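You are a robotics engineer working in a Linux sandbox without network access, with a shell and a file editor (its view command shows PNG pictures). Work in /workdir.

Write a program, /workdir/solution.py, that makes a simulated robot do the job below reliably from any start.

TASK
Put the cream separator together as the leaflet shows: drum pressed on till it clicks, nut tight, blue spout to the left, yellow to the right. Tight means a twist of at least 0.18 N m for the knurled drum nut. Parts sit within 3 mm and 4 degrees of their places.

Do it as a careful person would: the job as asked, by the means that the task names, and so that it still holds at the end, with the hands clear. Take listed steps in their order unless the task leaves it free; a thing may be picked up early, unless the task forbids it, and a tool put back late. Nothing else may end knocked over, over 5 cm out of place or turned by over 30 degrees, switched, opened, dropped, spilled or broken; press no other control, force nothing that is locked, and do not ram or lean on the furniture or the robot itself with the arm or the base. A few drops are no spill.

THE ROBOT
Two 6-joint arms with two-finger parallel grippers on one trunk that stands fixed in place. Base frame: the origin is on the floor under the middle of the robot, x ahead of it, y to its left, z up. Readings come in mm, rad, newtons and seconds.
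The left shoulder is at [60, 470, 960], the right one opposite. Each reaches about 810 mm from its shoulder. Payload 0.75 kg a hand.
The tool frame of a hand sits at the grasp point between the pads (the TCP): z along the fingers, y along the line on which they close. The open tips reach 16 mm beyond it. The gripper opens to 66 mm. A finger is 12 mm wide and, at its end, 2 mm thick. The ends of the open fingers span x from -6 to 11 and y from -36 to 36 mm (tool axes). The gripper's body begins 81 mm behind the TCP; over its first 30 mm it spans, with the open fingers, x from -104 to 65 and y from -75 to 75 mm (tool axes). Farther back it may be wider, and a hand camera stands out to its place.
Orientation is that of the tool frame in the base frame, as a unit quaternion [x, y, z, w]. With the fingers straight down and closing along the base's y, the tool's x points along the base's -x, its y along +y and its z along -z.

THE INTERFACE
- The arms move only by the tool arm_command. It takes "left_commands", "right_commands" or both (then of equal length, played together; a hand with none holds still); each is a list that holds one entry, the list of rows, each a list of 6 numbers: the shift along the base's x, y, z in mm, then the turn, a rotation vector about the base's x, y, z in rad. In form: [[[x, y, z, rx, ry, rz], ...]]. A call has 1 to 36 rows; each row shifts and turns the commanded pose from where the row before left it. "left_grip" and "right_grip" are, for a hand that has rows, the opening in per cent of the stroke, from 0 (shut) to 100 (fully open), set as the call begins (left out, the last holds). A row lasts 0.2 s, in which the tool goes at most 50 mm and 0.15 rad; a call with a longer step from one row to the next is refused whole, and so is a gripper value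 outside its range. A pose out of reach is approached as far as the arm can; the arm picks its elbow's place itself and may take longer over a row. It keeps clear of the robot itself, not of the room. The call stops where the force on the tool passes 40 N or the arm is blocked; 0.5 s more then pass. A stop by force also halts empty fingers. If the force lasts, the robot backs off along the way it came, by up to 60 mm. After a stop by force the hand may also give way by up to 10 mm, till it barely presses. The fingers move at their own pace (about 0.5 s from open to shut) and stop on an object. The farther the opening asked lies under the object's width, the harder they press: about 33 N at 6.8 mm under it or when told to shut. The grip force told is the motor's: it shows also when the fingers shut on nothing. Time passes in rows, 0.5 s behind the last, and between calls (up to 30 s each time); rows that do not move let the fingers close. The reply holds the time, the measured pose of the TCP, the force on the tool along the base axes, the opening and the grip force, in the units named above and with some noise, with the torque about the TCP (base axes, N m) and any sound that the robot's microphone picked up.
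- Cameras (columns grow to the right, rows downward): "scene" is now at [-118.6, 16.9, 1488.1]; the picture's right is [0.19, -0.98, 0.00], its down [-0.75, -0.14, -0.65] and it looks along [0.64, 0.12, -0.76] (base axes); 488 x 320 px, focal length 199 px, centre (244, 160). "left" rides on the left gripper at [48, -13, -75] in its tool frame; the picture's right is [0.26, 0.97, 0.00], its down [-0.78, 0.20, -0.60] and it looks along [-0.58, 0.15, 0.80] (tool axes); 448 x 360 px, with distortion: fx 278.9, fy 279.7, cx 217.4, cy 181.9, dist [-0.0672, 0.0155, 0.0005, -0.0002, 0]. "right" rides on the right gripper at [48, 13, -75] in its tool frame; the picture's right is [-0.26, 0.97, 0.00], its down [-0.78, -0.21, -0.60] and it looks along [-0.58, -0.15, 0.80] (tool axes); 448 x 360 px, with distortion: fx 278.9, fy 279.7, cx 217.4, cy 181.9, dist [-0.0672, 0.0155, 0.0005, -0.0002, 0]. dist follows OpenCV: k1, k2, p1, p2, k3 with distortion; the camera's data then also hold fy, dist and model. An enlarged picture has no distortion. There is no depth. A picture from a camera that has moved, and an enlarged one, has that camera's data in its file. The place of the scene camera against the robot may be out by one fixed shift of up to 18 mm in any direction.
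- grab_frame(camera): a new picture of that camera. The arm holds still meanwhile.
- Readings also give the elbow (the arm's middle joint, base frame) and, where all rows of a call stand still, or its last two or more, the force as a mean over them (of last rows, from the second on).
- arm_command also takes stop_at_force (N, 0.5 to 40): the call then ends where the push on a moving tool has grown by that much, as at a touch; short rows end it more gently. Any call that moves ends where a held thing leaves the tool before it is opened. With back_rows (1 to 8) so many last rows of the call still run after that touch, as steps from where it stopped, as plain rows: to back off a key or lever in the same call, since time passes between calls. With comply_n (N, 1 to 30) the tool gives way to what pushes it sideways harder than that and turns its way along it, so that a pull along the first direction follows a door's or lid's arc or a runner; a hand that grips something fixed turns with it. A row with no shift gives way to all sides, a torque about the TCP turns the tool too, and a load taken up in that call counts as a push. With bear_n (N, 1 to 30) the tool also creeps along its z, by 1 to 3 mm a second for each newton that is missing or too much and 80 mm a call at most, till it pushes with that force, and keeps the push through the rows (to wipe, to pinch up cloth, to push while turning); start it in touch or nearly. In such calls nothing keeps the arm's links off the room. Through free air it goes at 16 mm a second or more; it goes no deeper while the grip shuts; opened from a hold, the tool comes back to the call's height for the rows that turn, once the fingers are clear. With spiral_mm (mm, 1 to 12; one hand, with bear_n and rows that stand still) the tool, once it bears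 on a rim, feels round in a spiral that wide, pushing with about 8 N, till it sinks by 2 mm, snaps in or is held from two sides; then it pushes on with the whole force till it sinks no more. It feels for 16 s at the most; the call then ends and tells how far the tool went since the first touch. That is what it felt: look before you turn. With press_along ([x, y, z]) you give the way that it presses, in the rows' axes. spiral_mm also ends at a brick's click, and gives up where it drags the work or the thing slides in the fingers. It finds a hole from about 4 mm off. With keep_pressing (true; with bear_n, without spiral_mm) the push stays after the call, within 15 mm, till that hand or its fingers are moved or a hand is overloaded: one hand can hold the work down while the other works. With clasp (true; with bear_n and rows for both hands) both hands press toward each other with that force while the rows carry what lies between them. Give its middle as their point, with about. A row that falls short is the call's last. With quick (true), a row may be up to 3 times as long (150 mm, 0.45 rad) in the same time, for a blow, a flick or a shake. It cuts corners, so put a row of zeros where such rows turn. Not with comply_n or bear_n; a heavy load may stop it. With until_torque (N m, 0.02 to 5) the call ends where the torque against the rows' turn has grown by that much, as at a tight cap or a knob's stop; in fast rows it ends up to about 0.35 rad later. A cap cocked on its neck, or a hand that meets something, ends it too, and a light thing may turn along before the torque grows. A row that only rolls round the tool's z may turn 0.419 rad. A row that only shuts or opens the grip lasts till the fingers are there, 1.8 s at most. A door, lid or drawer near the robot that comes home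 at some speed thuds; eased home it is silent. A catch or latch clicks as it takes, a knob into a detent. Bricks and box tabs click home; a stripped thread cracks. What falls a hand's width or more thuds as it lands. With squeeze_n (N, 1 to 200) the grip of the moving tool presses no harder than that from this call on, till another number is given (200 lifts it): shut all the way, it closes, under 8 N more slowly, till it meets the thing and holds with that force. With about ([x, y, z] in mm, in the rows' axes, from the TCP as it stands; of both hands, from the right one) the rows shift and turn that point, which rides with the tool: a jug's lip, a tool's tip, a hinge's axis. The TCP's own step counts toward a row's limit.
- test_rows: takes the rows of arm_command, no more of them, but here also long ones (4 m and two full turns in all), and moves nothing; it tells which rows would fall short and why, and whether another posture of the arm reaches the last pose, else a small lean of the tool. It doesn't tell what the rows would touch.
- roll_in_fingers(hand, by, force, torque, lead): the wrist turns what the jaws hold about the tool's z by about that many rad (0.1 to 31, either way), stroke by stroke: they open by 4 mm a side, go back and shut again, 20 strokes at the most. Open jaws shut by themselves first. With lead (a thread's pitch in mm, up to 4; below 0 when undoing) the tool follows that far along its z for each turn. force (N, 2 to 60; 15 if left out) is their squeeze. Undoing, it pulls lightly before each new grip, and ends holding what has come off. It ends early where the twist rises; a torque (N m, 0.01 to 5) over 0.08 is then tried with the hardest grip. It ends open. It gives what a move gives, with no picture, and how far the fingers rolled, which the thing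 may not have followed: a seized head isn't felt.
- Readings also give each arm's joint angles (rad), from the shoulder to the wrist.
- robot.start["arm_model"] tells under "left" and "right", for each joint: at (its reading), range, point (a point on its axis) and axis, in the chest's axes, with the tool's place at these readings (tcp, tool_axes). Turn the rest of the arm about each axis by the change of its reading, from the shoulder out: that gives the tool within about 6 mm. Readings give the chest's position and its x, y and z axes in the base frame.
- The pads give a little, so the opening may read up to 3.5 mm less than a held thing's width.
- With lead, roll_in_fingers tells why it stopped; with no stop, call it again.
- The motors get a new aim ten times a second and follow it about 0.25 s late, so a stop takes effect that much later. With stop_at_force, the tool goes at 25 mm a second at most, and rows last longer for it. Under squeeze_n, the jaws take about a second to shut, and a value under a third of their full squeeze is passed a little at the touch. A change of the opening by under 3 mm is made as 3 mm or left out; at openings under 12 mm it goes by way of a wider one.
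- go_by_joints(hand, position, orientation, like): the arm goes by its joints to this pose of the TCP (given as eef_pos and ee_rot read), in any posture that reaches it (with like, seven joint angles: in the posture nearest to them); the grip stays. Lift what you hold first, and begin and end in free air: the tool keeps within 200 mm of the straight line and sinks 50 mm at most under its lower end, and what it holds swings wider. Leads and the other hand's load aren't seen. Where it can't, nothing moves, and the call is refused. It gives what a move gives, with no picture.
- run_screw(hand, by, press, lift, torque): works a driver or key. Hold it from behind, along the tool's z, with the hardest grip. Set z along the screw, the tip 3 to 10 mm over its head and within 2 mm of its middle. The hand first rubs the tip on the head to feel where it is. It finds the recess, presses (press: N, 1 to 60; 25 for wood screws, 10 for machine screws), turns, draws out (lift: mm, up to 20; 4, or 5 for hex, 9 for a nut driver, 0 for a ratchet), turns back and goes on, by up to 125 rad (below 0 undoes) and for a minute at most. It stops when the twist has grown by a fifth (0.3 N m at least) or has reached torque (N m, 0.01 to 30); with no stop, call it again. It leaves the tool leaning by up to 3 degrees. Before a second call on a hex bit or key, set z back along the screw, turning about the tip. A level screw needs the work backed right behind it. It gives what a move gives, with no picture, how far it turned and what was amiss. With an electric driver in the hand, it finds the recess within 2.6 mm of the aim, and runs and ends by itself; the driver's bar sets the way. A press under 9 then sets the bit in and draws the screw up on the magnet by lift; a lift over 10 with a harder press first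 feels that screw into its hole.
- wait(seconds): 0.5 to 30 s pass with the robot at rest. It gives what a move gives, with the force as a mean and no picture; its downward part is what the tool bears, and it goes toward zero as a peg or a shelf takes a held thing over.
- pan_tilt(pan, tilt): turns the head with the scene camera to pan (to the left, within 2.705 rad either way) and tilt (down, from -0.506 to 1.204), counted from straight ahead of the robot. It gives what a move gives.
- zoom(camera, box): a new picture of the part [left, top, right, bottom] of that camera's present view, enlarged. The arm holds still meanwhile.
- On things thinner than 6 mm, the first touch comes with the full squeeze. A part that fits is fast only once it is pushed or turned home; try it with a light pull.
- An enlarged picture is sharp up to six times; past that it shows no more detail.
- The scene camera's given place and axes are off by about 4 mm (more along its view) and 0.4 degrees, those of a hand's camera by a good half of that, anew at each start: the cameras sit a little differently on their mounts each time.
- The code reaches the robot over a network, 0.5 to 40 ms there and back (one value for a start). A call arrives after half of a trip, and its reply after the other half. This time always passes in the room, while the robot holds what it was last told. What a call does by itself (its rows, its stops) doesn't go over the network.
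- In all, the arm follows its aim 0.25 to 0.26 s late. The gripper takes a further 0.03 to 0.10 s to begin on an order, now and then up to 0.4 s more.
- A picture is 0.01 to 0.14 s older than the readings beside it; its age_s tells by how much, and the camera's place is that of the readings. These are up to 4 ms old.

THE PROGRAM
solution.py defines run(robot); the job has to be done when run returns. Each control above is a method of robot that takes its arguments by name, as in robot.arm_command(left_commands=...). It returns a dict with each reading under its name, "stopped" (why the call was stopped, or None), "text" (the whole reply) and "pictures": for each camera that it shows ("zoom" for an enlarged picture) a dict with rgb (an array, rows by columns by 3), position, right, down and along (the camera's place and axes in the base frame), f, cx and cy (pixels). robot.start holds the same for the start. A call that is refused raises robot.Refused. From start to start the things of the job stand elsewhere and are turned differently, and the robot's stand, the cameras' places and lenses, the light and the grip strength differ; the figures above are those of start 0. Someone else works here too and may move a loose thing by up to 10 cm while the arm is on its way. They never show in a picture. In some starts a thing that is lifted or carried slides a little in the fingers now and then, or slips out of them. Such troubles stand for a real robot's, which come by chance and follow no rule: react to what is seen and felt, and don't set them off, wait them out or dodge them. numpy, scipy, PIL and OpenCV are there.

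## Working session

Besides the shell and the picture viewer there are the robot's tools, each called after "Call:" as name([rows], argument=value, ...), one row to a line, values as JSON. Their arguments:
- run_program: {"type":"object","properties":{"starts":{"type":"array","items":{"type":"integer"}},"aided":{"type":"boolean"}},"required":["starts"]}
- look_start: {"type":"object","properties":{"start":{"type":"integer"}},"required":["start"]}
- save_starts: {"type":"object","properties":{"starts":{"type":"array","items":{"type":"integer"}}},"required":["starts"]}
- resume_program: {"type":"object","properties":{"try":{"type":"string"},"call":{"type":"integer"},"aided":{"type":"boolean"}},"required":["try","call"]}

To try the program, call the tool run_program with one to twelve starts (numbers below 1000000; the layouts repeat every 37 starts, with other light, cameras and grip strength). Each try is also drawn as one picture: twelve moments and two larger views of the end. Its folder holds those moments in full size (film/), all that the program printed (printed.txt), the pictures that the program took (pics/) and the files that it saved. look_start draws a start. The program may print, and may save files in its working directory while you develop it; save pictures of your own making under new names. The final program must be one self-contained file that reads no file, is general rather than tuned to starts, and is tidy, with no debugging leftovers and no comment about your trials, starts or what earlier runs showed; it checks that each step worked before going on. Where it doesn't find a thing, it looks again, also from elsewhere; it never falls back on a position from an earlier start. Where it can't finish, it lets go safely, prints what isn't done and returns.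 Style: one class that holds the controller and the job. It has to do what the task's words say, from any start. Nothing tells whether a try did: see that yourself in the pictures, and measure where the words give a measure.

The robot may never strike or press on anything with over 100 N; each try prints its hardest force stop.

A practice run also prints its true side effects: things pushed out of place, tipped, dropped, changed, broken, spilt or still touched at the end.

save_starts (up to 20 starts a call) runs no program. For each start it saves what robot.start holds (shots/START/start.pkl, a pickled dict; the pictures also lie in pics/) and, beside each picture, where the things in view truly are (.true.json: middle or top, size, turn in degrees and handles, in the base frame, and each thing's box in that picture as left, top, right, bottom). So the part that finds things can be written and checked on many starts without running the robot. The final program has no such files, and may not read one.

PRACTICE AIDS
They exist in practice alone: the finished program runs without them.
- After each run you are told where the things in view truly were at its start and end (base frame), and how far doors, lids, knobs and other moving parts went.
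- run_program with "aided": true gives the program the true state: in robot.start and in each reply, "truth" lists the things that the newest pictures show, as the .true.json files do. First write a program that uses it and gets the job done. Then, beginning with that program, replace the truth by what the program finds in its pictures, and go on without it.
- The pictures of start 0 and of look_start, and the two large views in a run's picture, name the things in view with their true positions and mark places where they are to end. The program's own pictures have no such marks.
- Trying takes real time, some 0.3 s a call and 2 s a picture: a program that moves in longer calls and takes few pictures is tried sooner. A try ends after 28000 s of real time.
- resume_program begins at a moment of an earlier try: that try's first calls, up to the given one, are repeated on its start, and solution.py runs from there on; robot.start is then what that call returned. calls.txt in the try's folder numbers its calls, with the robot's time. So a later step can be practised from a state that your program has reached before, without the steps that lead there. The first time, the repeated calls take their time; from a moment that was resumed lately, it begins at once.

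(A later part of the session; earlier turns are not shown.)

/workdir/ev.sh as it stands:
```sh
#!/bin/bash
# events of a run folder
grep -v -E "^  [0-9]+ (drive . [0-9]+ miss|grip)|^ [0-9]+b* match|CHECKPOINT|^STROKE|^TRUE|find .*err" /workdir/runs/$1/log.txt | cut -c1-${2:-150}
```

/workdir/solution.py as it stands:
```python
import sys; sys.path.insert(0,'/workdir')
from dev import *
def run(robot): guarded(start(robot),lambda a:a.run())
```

Call:
run_program(starts=[22,34,5,9], aided=true)

```text
start 22: the program ran to its end; ended at 1156 s after 910 calls; force stops 0; side effects: none; picture: runs/029_start22/film.png
truly, at the start (base frame, mm): dividing cone middle [482.0, 167.0, 775.0], turned -45.0 degrees; drum cover middle [318.0, -92.0, 780.0], turned 82.0 degrees; skim milk spout middle [555.0, -215.0, 774.0], turned 0.0 degrees; cream spout middle [342.0, -285.0, 774.0], turned 16.0 degrees; float chamber middle [339.0, 188.0, 779.0], turned -3.0 degrees; milk float middle [337.0, 404.0, 769.0], turned 27.0 degrees; separator bowl middle [610.0, 342.0, 800.0], turned -12.0 degrees; milk stopper middle [652.0, 24.0, 802.0], turned 83.0 degrees; separator drum middle [309.0, 55.0, 792.0], turned 104.0 degrees; knurled drum nut middle [410.0, -135.0, 764.0], turned 74.0 degrees; separator motor middle [515.0, 25.0, 820.0], turned -90.0 degrees; dairy board middle [465.0, 25.0, 764.0], turned -90.0 degrees
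truly, at the end (base frame, mm): skim milk spout middle [477.0, 48.0, 886.0], turned -174.0 degrees; cream spout middle [481.0, -25.0, 912.0], turned 0.0 degrees; float chamber middle [482.0, 8.0, 943.0], turned -15.0 degrees; separator bowl middle [482.0, 9.0, 1000.0], turned -83.0 degrees; milk stopper middle [482.0, 8.0, 1025.0], turned 89.0 degrees; scrap tray middle [435.0, 695.0, 764.0], turned -90.0 degrees
The separator is put together.

start 34: the program ran to its end; ended at 1070 s after 801 calls; force stops 0; side effects: none; picture: runs/029_start34/film.png
truly, at the start (base frame, mm): dividing cone middle [311.0, -157.0, 775.0], turned 96.0 degrees; drum cover middle [302.0, -236.0, 780.0], turned 167.0 degrees; skim milk spout middle [555.0, -315.0, 774.0], turned 0.0 degrees; cream spout middle [364.0, -406.0, 774.0], turned 32.0 degrees; float chamber middle [321.0, 147.0, 779.0], turned -28.0 degrees; milk float middle [288.0, 281.0, 766.0], turned -140.0 degrees; separator bowl middle [551.0, 160.0, 800.0], turned -97.0 degrees; milk stopper middle [642.0, -44.0, 802.0], turned 153.0 degrees; separator drum middle [350.0, -25.0, 792.0], turned -90.0 degrees; knurled drum nut middle [378.0, -256.0, 764.0], turned 48.0 degrees; separator motor middle [515.0, -75.0, 820.0], turned -90.0 degrees; dairy board middle [465.0, -75.0, 764.0], turned -90.0 degrees
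truly, at the end (base frame, mm): skim milk spout middle [529.0, -60.0, 886.0], turned 180.0 degrees; cream spout middle [528.0, -133.0, 912.0], turned 0.0 degrees; float chamber middle [528.0, -100.0, 943.0], turned -59.0 degrees; separator bowl middle [528.0, -100.0, 1000.0], turned -106.0 degrees; milk stopper middle [529.0, -100.0, 1025.0], turned -90.0 degrees; scrap tray middle [435.0, 595.0, 764.0], turned -90.0 degrees; brass thumb nut middle [340.0, 730.0, 758.0], turned -90.0 degrees
The nut is down and was twisted with the hardest grip, but the twist could not be felt.
The separator is put together.

start 5: the program ran to its end; ended at 873 s after 666 calls; force stops 0; side effects: none; picture: runs/029_start5/film.png
truly, at the start (base frame, mm): dividing cone middle [400.0, -162.0, 775.0], turned -90.0 degrees; drum cover middle [363.0, -247.0, 780.0], turned -135.0 degrees; skim milk spout middle [605.0, -365.0, 774.0], turned 0.0 degrees; cream spout middle [422.0, -440.0, 774.0], turned 133.0 degrees; float chamber middle [373.0, 84.0, 779.0], turned 149.0 degrees; milk float middle [421.0, 237.0, 769.0], turned 118.0 degrees; separator bowl middle [580.0, 173.0, 800.0], turned -90.0 degrees; milk stopper middle [672.0, 0.0, 810.0], turned -107.0 degrees; separator drum middle [378.0, -65.0, 792.0], turned 26.0 degrees; knurled drum nut middle [490.0, -250.0, 764.0], turned -90.0 degrees; separator motor middle [565.0, -125.0, 820.0], turned -90.0 degrees; dairy board middle [515.0, -125.0, 764.0], turned -90.0 degrees
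truly, at the end (base frame, mm): skim milk spout middle [564.0, -86.0, 886.0], turned -179.0 degrees; cream spout middle [565.0, -160.0, 912.0], turned 1.0 degrees; float chamber middle [563.0, -126.0, 943.0], turned 131.0 degrees; separator bowl middle [564.0, -126.0, 1000.0], turned -89.0 degrees; milk stopper middle [672.0, 0.0, 810.0], turned -107.0 degrees; brass thumb nut middle [390.0, 680.0, 758.0], turned -90.0 degrees; scrap tray middle [485.0, 545.0, 764.0], turned -90.0 degrees; roller guard middle [390.0, 768.0, 754.0], turned -90.0 degrees
Not done: no hand can bring the stopper to its place. Still loose: stopper.

start 9: the program ran to its end; ended at 1038 s after 763 calls; force stops 0; side effects: none; picture: runs/029_start9/film.png
truly, at the start (base frame, mm): dividing cone middle [284.0, -60.0, 772.0], turned -18.0 degrees; drum cover middle [381.0, -154.0, 780.0], turned -106.0 degrees; skim milk spout middle [553.0, -310.0, 774.0], turned -1.0 degrees; cream spout middle [365.0, -312.0, 774.0], turned 179.0 degrees; float chamber middle [370.0, 147.0, 779.0], turned -90.0 degrees; milk float middle [290.0, 296.0, 767.0], turned -52.0 degrees; separator bowl middle [530.0, 273.0, 800.0], turned -90.0 degrees; milk stopper middle [578.0, 142.0, 810.0], turned -56.0 degrees; separator drum middle [350.0, 25.0, 792.0], turned -90.0 degrees; knurled drum nut middle [447.0, -138.0, 764.0], turned 100.0 degrees; separator motor middle [515.0, -25.0, 820.0], turned -90.0 degrees; dairy board middle [465.0, -25.0, 764.0], turned -90.0 degrees
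truly, at the end (base frame, mm): skim milk spout middle [526.0, -14.0, 886.0], turned 180.0 degrees; cream spout middle [525.0, -87.0, 912.0], turned 0.0 degrees; float chamber middle [527.0, -55.0, 943.0], turned -109.0 degrees; separator bowl middle [527.0, -54.0, 1000.0], turned -70.0 degrees; milk stopper middle [526.0, -54.0, 1025.0], turned -91.0 degrees; scrap tray middle [435.0, 645.0, 764.0], turned -90.0 degrees; brass thumb nut middle [340.0, 780.0, 758.0], turned -90.0 degrees
The nut is down and was twisted with the hardest grip, but the twist could not be felt.
The separator is put together.
```

```bash
cd /workdir; for s in 22 34 5 9; do echo == $s; ./ev.sh 029_start$s 130; grep -E "^TRUE" runs/029_start$s/log.txt | awk '{print $2,$(NF-3),$(NF-2),$(NF-1),$NF}' | tr '\n' ';'; echo; done
```

```text
== 22
 10 find leaflet 6.0 3s (174.6 -316.9 -7.6 tilt 30.3 -1.0 yaw -1.7) 
PLAN stopper None
PLAN stopper left w12 tilt 55->55 final False cost 23.9 1.8s
TRANSFER stopper True 
PLAN drum left w14 tilt 30->30 final True cost 1.0 0.1s
   !98 arm_command None heard: snap
 98 PRESS True
TRANSFER drum True [0.18 0.39 0.14 0.  ]
PLAN cone left w22 tilt 30->30 final True cost 1.0 0.1s
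 115 APPROACH False
TRANSFER cone False 
 121 ASTRAY ['cone'] []
 128 ASTRAY ['cone'] []
PLAN cone left w22 tilt 37->38 final True cost 1.8 0.0s
TRANSFER cone True [0.42 0.47 0.16 0.  ]
PLAN cover left w35 tilt 30->30 final True cost 0.5 0.1s
TRANSFER cover True [0.51 0.47 0.09 0.  ]
PLAN nut left w29 tilt 37->38 final True cost 0.9 0.1s
TRANSFER nut True [0.32 0.25 0.44 0.  ]
   !368 arm_command stopped in row 4 (left hand): the torque grew by the amount asked; the commanded pose is now the measured one 
  368 drive l 4 FAILED miss [-0.3 -0.1 -0.3|0.3 -0.5 9.8] F [-1  1  2] w27.4 {'push': 2, 'learn': False, 'until_torque': 0.24}
 457 SETTLE False
 463 SETTLE False
 469 SETTLE False
 475 SETTLE False
 481 SETTLE False
 487 SETTLE False
 493 SETTLE False
 499 SETTLE False
 505 SETTLE False
 511 SETTLE False
 517 SETTLE False
 523 SETTLE False
 529 SETTLE False
 535 SETTLE False
 541 SETTLE False
 547 SETTLE False
 553 SETTLE False
HEADING 0.0
 565 ASTRAY ['motor'] [('mot', np.float64(0.09), 202)]
 571 ASTRAY ['motor'] [('mot', np.float64(0.08), 202)]
PLAN stopper left w12 tilt 55->55 final True cost 2.1 0.3s
PLAN blue spout right w3 tilt 0->0 final False cost 9.1 0.5s
TRANSFER blue spout True 
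PLAN blue spout left w3 tilt 30->30 final True cost 0.5 0.0s
TRANSFER blue spout True [0.12 0.03 0.18 0.01]
PLAN yellow spout right w3 tilt 30->30 final True cost 2.7 0.0s
TRANSFER yellow spout True [0.31 0.33 0.25 0.4 ]
PLAN chamber right w3 tilt 37->38 final True cost 1.1 0.1s
TRANSFER chamber True [0.64 0.43 0.19 0.  ]
PLAN float left w43 tilt 30->30 final True cost 2.2 0.1s
TRANSFER float True [0.3  0.43 0.13 0.  ]
PLAN bowl left w4 tilt 30->30 final True cost 0.7 0.1s
TRANSFER bowl True [0.25 0.48 0.12 0.  ]
PLAN stopper left w12 tilt 55->55 final True cost 2.2 0.3s
TRANSFER stopper True [0.94 1.84 0.43 0.  ]
END calls 910 real 1916s sim 1153s cpu 79s {'arm_command': (492, 1653), 'wait': (14, 16), 'zoom': (302, 108), 'pan_tilt': (1, 1), 
stopper [515.0, 25.0, 820.0] -90.0;drum [515.0, 25.0, 820.0] -90.0;cone [515.0, 25.0, 820.0] -90.0;cone [515.0, 25.0, 820.0] -90.0;cover [515.0, 25.0, 820.0] -90.0;nut [515.0, 25.0, 820.0] -90.0;nut [481.0, 9.0, 820.0] -122.0;blue [481.0, 9.0, 820.0] -122.0;blue [481.0, 9.0, 820.0] -122.0;yellow [481.0, 9.0, 820.0] -122.0;chamber [481.0, 9.0, 820.0] -122.0;float [481.0, 9.0, 820.0] -122.0;bowl [481.0, 9.0, 820.0] -122.0;stopper [481.0, 9.0, 820.0] -122.0;
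== 34
 10 find leaflet 6.9 3s (182.4 -315.0 -7.3 tilt 30.2 -2.2 yaw -3.3) 
 10 find nut 0.0 1s  
 30 ASTRAY ['nut'] []
 36 ASTRAY ['nut'] []
PLAN stopper None
PLAN stopper right w12 tilt 45->45 final False cost 21.6 1.9s
TRANSFER stopper True 
PLAN drum right w14 tilt 22->23 final True cost 0.3 0.1s
   !110 arm_command None heard: snap
 110 PRESS True
TRANSFER drum True [0.1  0.24 0.08 0.  ]
PLAN cone right w22 tilt 23->23 final True cost 0.8 0.1s
TRANSFER cone True [0.37 0.41 0.22 0.  ]
PLAN cover right w35 tilt 23->23 final True cost 0.9 0.1s
TRANSFER cover True [0.03 0.47 0.22 0.  ]
PLAN nut right w29 tilt 15->15 final True cost 0.9 0.1s
TRANSFER nut True [0.07 0.16 0.32 0.  ]
   !340 arm_command stopped in row 6 (right hand): the torque grew by the amount asked; the commanded pose is now the measured one
  340 drive r 4 FAILED miss [3.1 -2.5 -1.6|0.4 0.1 0.1] F [ 4  3 -1] w27.1 {'push': 2, 'learn': False, 'until_torque': 0.24}
   !381 arm_command stopped in row 4 (right hand): the held thing left the tool; the commanded pose is now the measured one stoppe
  381 drive r 4 FAILED miss [5.3 2.0 7.8|1.5 -0.7 5.8] F [2 2 0] w0.0 {'push': 2, 'learn': False, 'until_torque': 0.24}
HEADING 0.0
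 446 ASTRAY ['motor'] [('mot', np.float64(0.09), 256)]
 452 ASTRAY ['motor'] [('mot', np.float64(0.09), 258)]
PLAN stopper right w12 tilt 50->50 final True cost 2.2 0.3s
PLAN blue spout right w3 tilt 8->8 final True cost 1.4 0.1s
TRANSFER blue spout True [0.52 0.48 0.36 0.33]
PLAN yellow spout right w3 tilt 8->8 final True cost 1.0 0.1s
TRANSFER yellow spout True [0.87 0.25 0.21 0.08]
PLAN chamber right w3 tilt 30->30 final True cost 0.4 0.1s
TRANSFER chamber True [0.51 0.26 0.36 0.  ]
PLAN float left w43 tilt 16->0 final False cost 8.9 0.2s
TRANSFER float True 
PLAN float right w43 tilt 23->23 final True cost 0.2 0.1s
TRANSFER float True [1.14 0.02 0.04 0.  ]
PLAN bowl left w4 tilt 0->0 final False cost 8.3 0.3s
TRANSFER bowl True 
PLAN bowl right w4 tilt 15->15 final True cost 0.3 0.1s
TRANSFER bowl True [0.44 0.11 0.02 0.  ]
PLAN stopper right w12 tilt 50->50 final True cost 2.1 0.3s
TRANSFER stopper True [0.35 1.18 0.29 0.  ]
END calls 801 real 1861s sim 1066s cpu 71s {'pan_tilt': (1, 1), 'wait': (14, 14), 'grab_frame': (53, 23), 'arm_command': (445, 163
stopper [515.0, -75.0, 820.0] -90.0;drum [515.0, -75.0, 820.0] -90.0;cone [515.0, -75.0, 820.0] -90.0;cover [515.0, -75.0, 820.0] -90.0;nut [515.0, -75.0, 820.0] -90.0;nut [530.0, -100.0, 820.0] -131.0;blue [530.0, -100.0, 820.0] -131.0;yellow [530.0, -100.0, 820.0] -131.0;chamber [530.0, -100.0, 820.0] -131.0;float [530.0, -100.0, 820.0] -131.0;float [530.0, -100.0, 820.0] -131.0;bowl [530.0, -100.0, 820.0] -131.0;bowl [530.0, -100.0, 820.0] -131.0;stopper [530.0, -100.0, 820.0] -131.0;
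== 5
 10 find leaflet 6.0 3s (239.0 -292.0 -7.3 tilt 30.3 -1.1 yaw -1.5) 
PLAN stopper None
PLAN stopper None
PLAN drum right w14 tilt 23->23 final True cost 0.3 0.1s
   !67 arm_command None heard: snap
 67 PRESS True
TRANSFER drum True [0.02 0.25 0.28 0.  ]
PLAN cone right w22 tilt 22->23 final True cost 0.6 0.1s
TRANSFER cone True [0.45 0.3  0.23 0.  ]
PLAN cover right w35 tilt 23->23 final True cost 0.9 0.1s
TRANSFER cover True [0.05 0.45 0.18 0.  ]
PLAN nut right w29 tilt 23->23 final True cost 0.6 0.1s
TRANSFER nut True [0.13 0.27 0.34 0.  ]
   !326 arm_command stopped in row 6 (right hand): the torque grew by the amount asked; the commanded pose is now the measured one
  326 drive r 4 FAILED miss [-0.4 -0.3 -0.3|0.3 0.1 2.2] F [0 0 1] w27.4 {'push': 2, 'learn': False, 'until_torque': 0.24}
   !346 arm_command stopped in row 6 (right hand): the torque grew by the amount asked; the commanded pose is now the measured one
  346 drive r 4 FAILED miss [-0.5 0.3 0.1|0.3 -0.3 0.1] F [0 1 0] w27.4 {'push': 2, 'learn': False, 'until_torque': 0.24}
   !353 arm_command stopped in row 6 (right hand): the torque grew by the amount asked; the commanded pose is now the measured one
  353 drive r 4 FAILED miss [0.3 -0.3 -1.3|0.4 0.0 1.1] F [-1  0  2] w27.4 {'push': 2, 'learn': False, 'until_torque': 0.24}
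HEADING 0.5
PLAN stopper None
PLAN stopper None
PLAN blue spout right w3 tilt 30->30 final True cost 3.6 0.1s
TRANSFER blue spout True [1.04 0.13 0.22 0.22]
PLAN yellow spout right w3 tilt 15->15 final True cost 1.6 0.1s
TRANSFER yellow spout True [0.59 0.06 0.27 0.1 ]
PLAN chamber right w3 tilt 23->23 final True cost 0.3 0.1s
TRANSFER chamber True [0.33 0.48 0.16 0.  ]
PLAN float left w43 tilt 0->0 final False cost 8.3 0.2s
TRANSFER float True 
PLAN float right w43 tilt 22->23 final True cost 0.3 0.1s
TRANSFER float True [2.16 0.24 0.12 0.  ]
PLAN bowl left w4 tilt 8->8 final False cost 8.4 0.3s
TRANSFER bowl True 
PLAN bowl right w4 tilt 23->23 final True cost 0.3 0.1s
TRANSFER bowl True [0.4  0.24 0.13 0.  ]
PLAN stopper None
END calls 666 real 1455s sim 868s cpu 66s {'zoom': (238, 78), 'arm_command': (370, 1268), 'pan_tilt': (1, 1), 'grab_frame': (45, 1
drum [565.0, -125.0, 820.0] -90.0;cone [565.0, -125.0, 820.0] -90.0;cover [565.0, -125.0, 820.0] -90.0;nut [565.0, -126.0, 820.0] -90.0;nut [565.0, -126.0, 820.0] -90.0;blue [565.0, -126.0, 820.0] -90.0;yellow [565.0, -126.0, 820.0] -90.0;chamber [565.0, -126.0, 820.0] -90.0;float [565.0, -126.0, 820.0] -90.0;float [565.0, -126.0, 820.0] -90.0;bowl [565.0, -126.0, 820.0] -90.0;bowl [565.0, -126.0, 820.0] -90.0;
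== 9
 10 find leaflet 6.9 3s (187.5 -285.6 -6.8 tilt 29.8 5.2 yaw 9.6) 
PLAN stopper left w12 tilt 65->65 final True cost 4.9 1.4s
PLAN drum right w14 tilt 30->30 final True cost 0.6 0.1s
   !72 arm_command None heard: snap
 72 PRESS True
TRANSFER drum True [0.38 0.38 0.49 0.  ]
PLAN cone right w22 tilt 24->30 final True cost 1.1 0.1s
TRANSFER cone True [0.44 0.36 0.55 0.  ]
PLAN cover right w35 tilt 30->30 final True cost 1.2 0.1s
TRANSFER cover True [0.72 0.43 0.09 0.  ]
PLAN nut right w29 tilt 30->30 final True cost 1.0 0.1s
TRANSFER nut True [0.5  0.18 0.69 0.  ]
   !343 arm_command stopped in row 6 (right hand): the torque grew by the amount asked; the commanded pose is now the measured one
  343 drive r 4 FAILED miss [-0.4 -0.2 -0.5|0.2 0.7 -0.0] F [0 1 0] w27.4 {'push': 2, 'learn': False, 'until_torque': 0.24}
   !400 arm_command stopped in row 6 (right hand): the torque grew by the amount asked; the commanded pose is now the measured one
  400 drive r 4 FAILED miss [1.7 -2.4 -1.7|0.1 0.1 0.2] F [0 0 0] w27.3 {'push': 2, 'learn': False, 'until_torque': 0.24}
HEADING 0.0
 442 ASTRAY ['motor'] [('mot', np.float64(0.06), 273)]
 448 ASTRAY ['motor'] [('mot', np.float64(0.07), 273)]
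PLAN stopper left w12 tilt 75->75 final True cost 9.0 0.4s
PLAN blue spout right w3 tilt 22->23 final True cost 2.9 0.0s
TRANSFER blue spout True [0.08 0.6  0.33 0.19]
PLAN yellow spout right w3 tilt 23->23 final True cost 1.8 0.1s
TRANSFER yellow spout True [0.27 0.42 0.25 0.06]
PLAN chamber right w3 tilt 38->38 final True cost 0.7 0.0s
TRANSFER chamber True [0.44 0.62 0.25 0.  ]
PLAN float left w43 tilt 2->15 final False cost 9.4 0.2s
TRANSFER float True 
PLAN float right w43 tilt 30->30 final True cost 0.4 0.0s
TRANSFER float True [2.04 0.2  0.28 0.  ]
PLAN bowl left w4 tilt 45->45 final True cost 2.6 0.1s
TRANSFER bowl True [1.19 0.06 0.21 0.  ]
PLAN stopper left w12 tilt 75->75 final True cost 7.6 0.3s
TRANSFER stopper True [0.13 0.53 0.24 0.  ]
END calls 763 real 1797s sim 1034s cpu 67s {'arm_command': (426, 1588), 'grab_frame': (62, 27), 'wait': (12, 10), 'zoom': (262, 89
drum [515.0, -25.0, 820.0] -90.0;cone [515.0, -25.0, 820.0] -90.0;cover [515.0, -25.0, 820.0] -90.0;nut [515.0, -26.0, 820.0] -90.0;nut [526.0, -54.0, 820.0] -116.0;blue [526.0, -54.0, 820.0] -116.0;yellow [526.0, -54.0, 820.0] -116.0;chamber [526.0, -54.0, 820.0] -116.0;float [526.0, -54.0, 820.0] -116.0;float [526.0, -54.0, 820.0] -116.0;bowl [526.0, -54.0, 820.0] -116.0;stopper [526.0, -54.0, 820.0] -116.0;
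```

```bash
cd /workdir; for s in 22 34 5 9; do echo == $s; grep -E "^STROKE" runs/029_start$s/log.txt | tail -n +12 | sed -e 's/STROKE //; s/tilt.*) nut/nut/; s/\.0,/,/g; s/\.0\]/]/g' | cut -c1-120 | head -26; done
```

```text
== 22
(0, 25, 8) False (0.3 -0.1 166.5 nut [515, 25, 930] y89.0 motor [515, 25, 820] y-90.0
(0, 25, 8) False (0.3 -0.1 165.8 nut [515, 25, 929] y-32.0 motor [515, 25, 820] y-90.0
(0, 25, 8) False (0.3 -0.1 165.2 nut [515, 25, 928] y-152.0 motor [515, 25, 820] y-90.0
(0, 25, 8) False (0.3 -0.0 164.8 nut [515, 25, 928] y88.0 motor [515, 25, 820] y-90.0
(0, 25, 8) False (0.3 -0.0 164.0 nut [515, 25, 927] y-32.0 motor [515, 25, 820] y-90.0
(0, 25, 8) False (0.2 -0.0 163.6 nut [514, 25, 927] y-152.0 motor [514, 25, 820] y-90.0
(11, 15, 200) False (0.2 -0.1 162.9 nut [514, 25, 927] y-165.0 motor [514, 25, 820] y-90.0
(0, 25, 8) False (0.2 -0.1 162.9 nut [514, 25, 926] y97.0 motor [514, 25, 820] y-90.0
(11, 15, 200) True (0.2 -0.1 162.8 nut [514, 25, 926] y89.0 motor [514, 25, 820] y-90.0
(11, 15, 200) False (0.2 -0.1 162.8 nut [508, 21, 926] y81.0 motor [508, 21, 820] y-97.0
(0, 25, 8) False (0.2 -0.1 162.5 nut [481, 9, 926] y56.0 motor [481, 9, 820] y-122.0
(11, 15, 200) False (-0.5 -6.1 166.0 nut [481, 9, 926] y56.0 motor [481, 9, 820] y-122.0
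(0, 25, 8) False (-0.3 -2.7 173.7 nut [481, 9, 926] y56.0 motor [481, 9, 820] y-122.0
(0, 25, 8) False (-0.3 -2.8 173.8 nut [481, 9, 926] y56.0 motor [481, 9, 820] y-122.0
(0, 25, 8) False (1.4 -0.7 181.3 nut [481, 9, 926] y56.0 motor [481, 9, 820] y-122.0
(0, 25, 8) False (5.7 -0.3 185.9 nut [481, 9, 926] y56.0 motor [481, 9, 820] y-122.0
(0, 25, 8) False (9.1 5.2 192.1 nut [481, 9, 926] y56.0 motor [481, 9, 820] y-122.0
(0, 25, 8) False (14.0 6.5 200.8 nut [481, 9, 926] y56.0 motor [481, 9, 820] y-122.0
(0, 25, 8) False (13.9 6.4 200.9 nut [481, 9, 926] y56.0 motor [481, 9, 820] y-122.0
(0, 25, 8) False (18.0 7.8 208.5 nut [481, 9, 926] y56.0 motor [481, 9, 820] y-122.0
(0, 25, 8) False (20.2 7.8 214.8 nut [481, 9, 926] y56.0 motor [481, 9, 820] y-122.0
(0, 25, 8) False (24.5 8.8 223.6 nut [481, 9, 926] y56.0 motor [481, 9, 820] y-122.0
(0, 25, 8) False (24.5 8.8 223.7 nut [481, 9, 926] y56.0 motor [481, 9, 820] y-122.0
(0, 25, 8) False (24.5 8.8 223.8 nut [481, 9, 926] y56.0 motor [481, 9, 820] y-122.0
(0, 25, 8) False (24.6 8.8 224.0 nut [481, 9, 926] y56.0 motor [481, 9, 820] y-122.0
(0, 25, 8) False (24.6 8.7 224.1 nut [481, 9, 926] y56.0 motor [481, 9, 820] y-122.0
== 34
(0, 30, 8) False (0.1 0.0 164.9 nut [515, -75, 928] y11.0 motor [515, -75, 820] y-90.0
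(0, 30, 8) False (0.1 0.0 164.2 nut [515, -75, 927] y-139.0 motor [515, -75, 820] y-90.0
(0, 30, 8) False (0.2 0.1 163.8 nut [515, -75, 926] y71.0 motor [515, -75, 820] y-90.0
(13, 17, 200) False (0.2 0.1 163.1 nut [515, -75, 926] y48.0 motor [515, -75, 820] y-90.0
(0, 30, 8) False (0.2 0.1 162.9 nut [519, -83, 926] y-6.0 motor [519, -83, 820] y-98.0
(13, 17, 200) True (5.3 -6.8 162.4 nut [521, -86, 926] y-13.0 motor [521, -86, 820] y-100.0
(13, 17, 200) False (7.0 -9.7 162.6 nut [521, -86, 926] y-13.0 motor [521, -86, 820] y-101.0
(0, 30, 8) False (6.5 -10.0 162.3 nut [521, -87, 926] y-14.0 motor [521, -87, 820] y-102.0
(13, 17, 200) False (6.5 -10.2 162.4 nut [521, -87, 926] y-14.0 motor [521, -87, 820] y-102.0
(0, 30, 8) False (6.5 -10.3 161.9 nut [528, -107, 926] y-32.0 motor [528, -107, 820] y-119.0
(13, 17, 200) False (15.7 -17.4 163.8 nut [529, -98, 926] y-41.0 motor [529, -98, 820] y-128.0
(0, 30, 8) False (14.6 -18.0 163.5 nut [529, -99, 926] y-42.0 motor [529, -99, 820] y-129.0
(13, 17, 200) False (14.6 -18.3 162.7 nut [529, -99, 926] y-42.0 motor [529, -99, 820] y-129.0
(0, 30, 8) False (14.4 -18.4 162.7 nut [530, -99, 926] y-43.0 motor [530, -99, 820] y-130.0
(13, 17, 200) False (14.5 -18.5 162.5 nut [530, -100, 926] y-43.0 motor [530, -100, 820] y-130.0
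(0, 30, 8) False (14.5 -18.5 160.8 nut [530, -100, 926] y-44.0 motor [530, -100, 820] y-131.0
(13, 17, 200) False (14.5 -18.6 161.6 nut [530, -100, 926] y-44.0 motor [530, -100, 820] y-131.0
== 5
(0, 28, 8) False (-0.1 0.3 166.0 nut [565, -126, 929] y161.0 motor [565, -126, 820] y-90.0
(0, 28, 8) False (-0.2 0.2 165.6 nut [565, -126, 929] y42.0 motor [565, -126, 820] y-90.0
(0, 28, 8) False (-0.7 0.0 164.5 nut [565, -126, 928] y-78.0 motor [565, -126, 820] y-90.0
(0, 28, 8) False (-0.7 0.2 164.3 nut [565, -126, 927] y164.0 motor [565, -126, 820] y-90.0
(0, 28, 8) False (-0.7 0.3 163.7 nut [565, -126, 927] y45.0 motor [565, -126, 820] y-90.0
(12, 16, 200) False (-0.6 0.0 163.3 nut [565, -126, 927] y25.0 motor [565, -126, 820] y-90.0
(0, 28, 8) False (-0.6 0.1 163.1 nut [565, -126, 926] y-102.0 motor [565, -126, 820] y-90.0
(12, 16, 200) True (-0.6 0.1 162.5 nut [565, -126, 926] y-106.0 motor [565, -126, 820] y-90.0
(12, 16, 200) False (-0.6 0.1 162.5 nut [565, -126, 926] y-107.0 motor [565, -126, 820] y-90.0
(0, 28, 8) False (-0.5 0.1 162.4 nut [565, -126, 926] y-107.0 motor [565, -126, 820] y-90.0
(12, 16, 200) True (-0.5 0.1 162.4 nut [565, -126, 926] y-107.0 motor [565, -126, 820] y-90.0
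(12, 16, 200) True (-0.5 0.1 162.2 nut [565, -126, 926] y-108.0 motor [565, -126, 820] y-90.0
== 9
(0, 25, 8) False (0.5 1.4 166.0 nut [515, -26, 930] y59.0 motor [515, -26, 820] y-90.0
(0, 25, 8) False (0.5 1.4 165.6 nut [515, -26, 929] y-52.0 motor [515, -26, 820] y-90.0
(0, 25, 8) False (0.4 1.3 165.1 nut [515, -27, 929] y-171.0 motor [515, -27, 820] y-90.0
(0, 25, 8) False (1.1 1.0 164.3 nut [516, -27, 928] y71.0 motor [516, -27, 820] y-91.0
(0, 25, 8) False (1.1 1.0 163.8 nut [516, -28, 927] y-50.0 motor [516, -28, 820] y-91.0
(11, 15, 200) False (1.8 0.2 163.6 nut [516, -28, 927] y-74.0 motor [516, -28, 820] y-92.0
(0, 25, 8) False (1.3 -0.3 163.5 nut [516, -28, 927] y177.0 motor [516, -28, 820] y-92.0
(11, 15, 200) False (1.2 -0.1 162.6 nut [516, -28, 927] y164.0 motor [516, -28, 820] y-92.0
(0, 25, 8) False (1.1 -0.1 162.9 nut [516, -28, 926] y56.0 motor [516, -28, 820] y-92.0
(11, 15, 200) True (1.1 0.1 162.2 nut [516, -28, 926] y48.0 motor [516, -28, 820] y-92.0
(11, 15, 200) False (1.0 0.1 162.5 nut [516, -28, 926] y48.0 motor [516, -28, 820] y-92.0
(0, 25, 8) False (1.0 0.1 162.4 nut [516, -28, 926] y47.0 motor [516, -28, 820] y-92.0
(11, 15, 200) False (1.0 0.1 162.4 nut [516, -28, 926] y47.0 motor [516, -28, 820] y-92.0
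(0, 25, 8) False (0.9 0.1 162.4 nut [524, -43, 926] y32.0 motor [524, -43, 820] y-106.0
(11, 15, 200) False (3.1 -9.9 162.4 nut [526, -51, 926] y22.0 motor [526, -51, 820] y-113.0
(0, 25, 8) False (9.8 -21.4 161.8 nut [526, -51, 926] y22.0 motor [526, -51, 820] y-113.0
(11, 15, 200) True (9.9 -21.5 162.2 nut [526, -54, 926] y19.0 motor [526, -54, 820] y-116.0
(11, 15, 200) False (10.8 -24.7 162.2 nut [526, -54, 926] y19.0 motor [526, -54, 820] y-116.0
(0, 25, 8) False (11.0 -24.5 162.4 nut [526, -54, 926] y19.0 motor [526, -54, 820] y-116.0
(11, 15, 200) False (11.0 -24.5 162.2 nut [526, -54, 926] y19.0 motor [526, -54, 820] y-116.0
(0, 25, 8) False (11.0 -24.5 162.5 nut [526, -54, 926] y19.0 motor [526, -54, 820] y-116.0
(11, 15, 200) False (11.0 -24.6 162.3 nut [526, -54, 926] y19.0 motor [526, -54, 820] y-116.0
```

```bash
cd /workdir; cat tq.py; cat runs/028_start22/solution.py; cat runs/028_start22/printed.txt | head -70
```

```text
import pickle,numpy as np,sys
from sep import *
np.set_printoptions(precision=2,suppress=True,linewidth=220,floatmode='fixed',sign=' ')
d=pickle.load(open('runs/014_start0/ck_hover.pkl','rb'))[0]
J=lambda r:np.array(r['left_joint angles'])[[0,1,3,4,5,6]]*[-1,1,1,-1,1,-1]
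S=inv(frame(SHOULDERS['left']))
for run in ('015','016','017'):
  rec=pickle.load(open(f'runs/{run}_start0/rec.pkl','rb')); aim=d['aim']['left'].copy(); X=[];Y=[]
  for n,k,kw,r in rec:
    if 'left_commands' in kw:
        for row in kw['left_commands'][0]: aim[:3,3]+=row[:3]; aim[:3,:3]=frame(turn=row[3:])[:3,:3]@aim[:3,:3]
    if k=='go_by_joints': aim=frame(kw['position'],Rotation.from_quat(kw['orientation']).as_rotvec())
    q=J(r); L=link_frames(q); qc=joint_angles(S@aim); axes=np.array([l[:3,a] for l,a in zip(L,JOINT_AXES)])
    tau=joint_torques(L,L[5][:3,3],np.array(r['left_contact_force']))+axes@np.array(r['left_moment'])
    X.append(1000*(q-qc)); Y.append(tau)
  X=np.array(X);Y=np.array(Y); print(run)
  for j in range(6):
    c=np.polyfit(Y[:,j],X[:,j],1); print('  j',j,'mrad/Nm %.1f off %.1f'%tuple(c),'resid %.1f'%np.std(X[:,j]-np.polyval(c,Y[:,j])),'sd x %.1f'%X[:,j].std(),'tau range %.2f %.2f'%(Y[:,j].min(),Y[:,j].max()))
for x,y in zip(X[-8:],Y[-8:]): print(x.round(0),y)
import sys; sys.path.insert(0,'/workdir')
from dev import *
import glob
def job(a):
    st=a.widest_stroke(); h=st.hand; mid=len(st.headings)//2
    out=a.way_out(st,a.links(h,a.arc(st)[mid])[5]); a.travel(h,a.solve(h,out),st.kind.opening); a.sight_nut(h); a.slide(h,a.links(h,a.arc(st)[mid])[5])
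    def ang():
        a.sight_nut(h); a.snap('scene',[200,130,281,183]); T=a.robot.truth; return f"rel {(T['nut']['yaw']-T['motor']['yaw'])%360:.0f} motor {T['motor']['centre'][:2]} {T['motor']['yaw']}"
    def go(i,j,sq,**k):
        Q=a.arc(st); now=int(np.argmin(norm(np.array(Q)-a.q[h],axis=1))); d=1 if i>now else -1
        if now!=i: a.drive(h,[Q[n] for n in range(now+d,i+d,d)])
        a.settle(h,a.links(h,Q[i])[5],.8,1.5)
        if sq: a.grip(h,0,squeeze_n=sq)
        m0=a.now[h+'_moment']; d=1 if j>i else -1; r0=a.reading[h]
        a.drive(h,[Q[n] for n in range(i+d,j+d,d)],learn=False,**k); m1=a.now[h+'_moment']; f=a.now[h+'_contact_force']; w=a.now[h+'_gripper_width']; g=a.now[h+'_grasp_force']; stop=bool(a.now['stopped']); tu=np.degrees(untwist(a.reading[h]@inv(r0))[5])
        m2=a.robot.wait(seconds=.5)[h+'_moment']
        if sq: a.grip(h,st.kind.opening)
        log(f'EXP {i}->{j} sq{sq} g{g} w{w} {k} stop {stop} turned {tu:.0f} Mz {m0[2]} {m1[2]} {m2[2]} F {f}',ang() if sq else '')
    log('EXP',ang())
    go(mid+4,mid-4,200); go(mid+4,mid-4,200)
    go(mid-10,mid+10,4)
    for sq in (4,8,8,14,14,20,20,27,27,200,200): go(mid-2,mid+2,sq)
    for k in range(3):
        go(mid-1,mid+1,0); go(mid-1,mid+1,200)
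    for tq in (.12,.16,.2,.24,.28): go(mid-2,mid+2,200,until_torque=tq)
    for tq in (.04,.08,.12): go(mid-2,mid+2,0,until_torque=tq)
def run(robot): guarded(start(robot,resume=sorted(glob.glob('/workdir/runs/027_start22/ck_blu*.pkl'))[0]),job)
```

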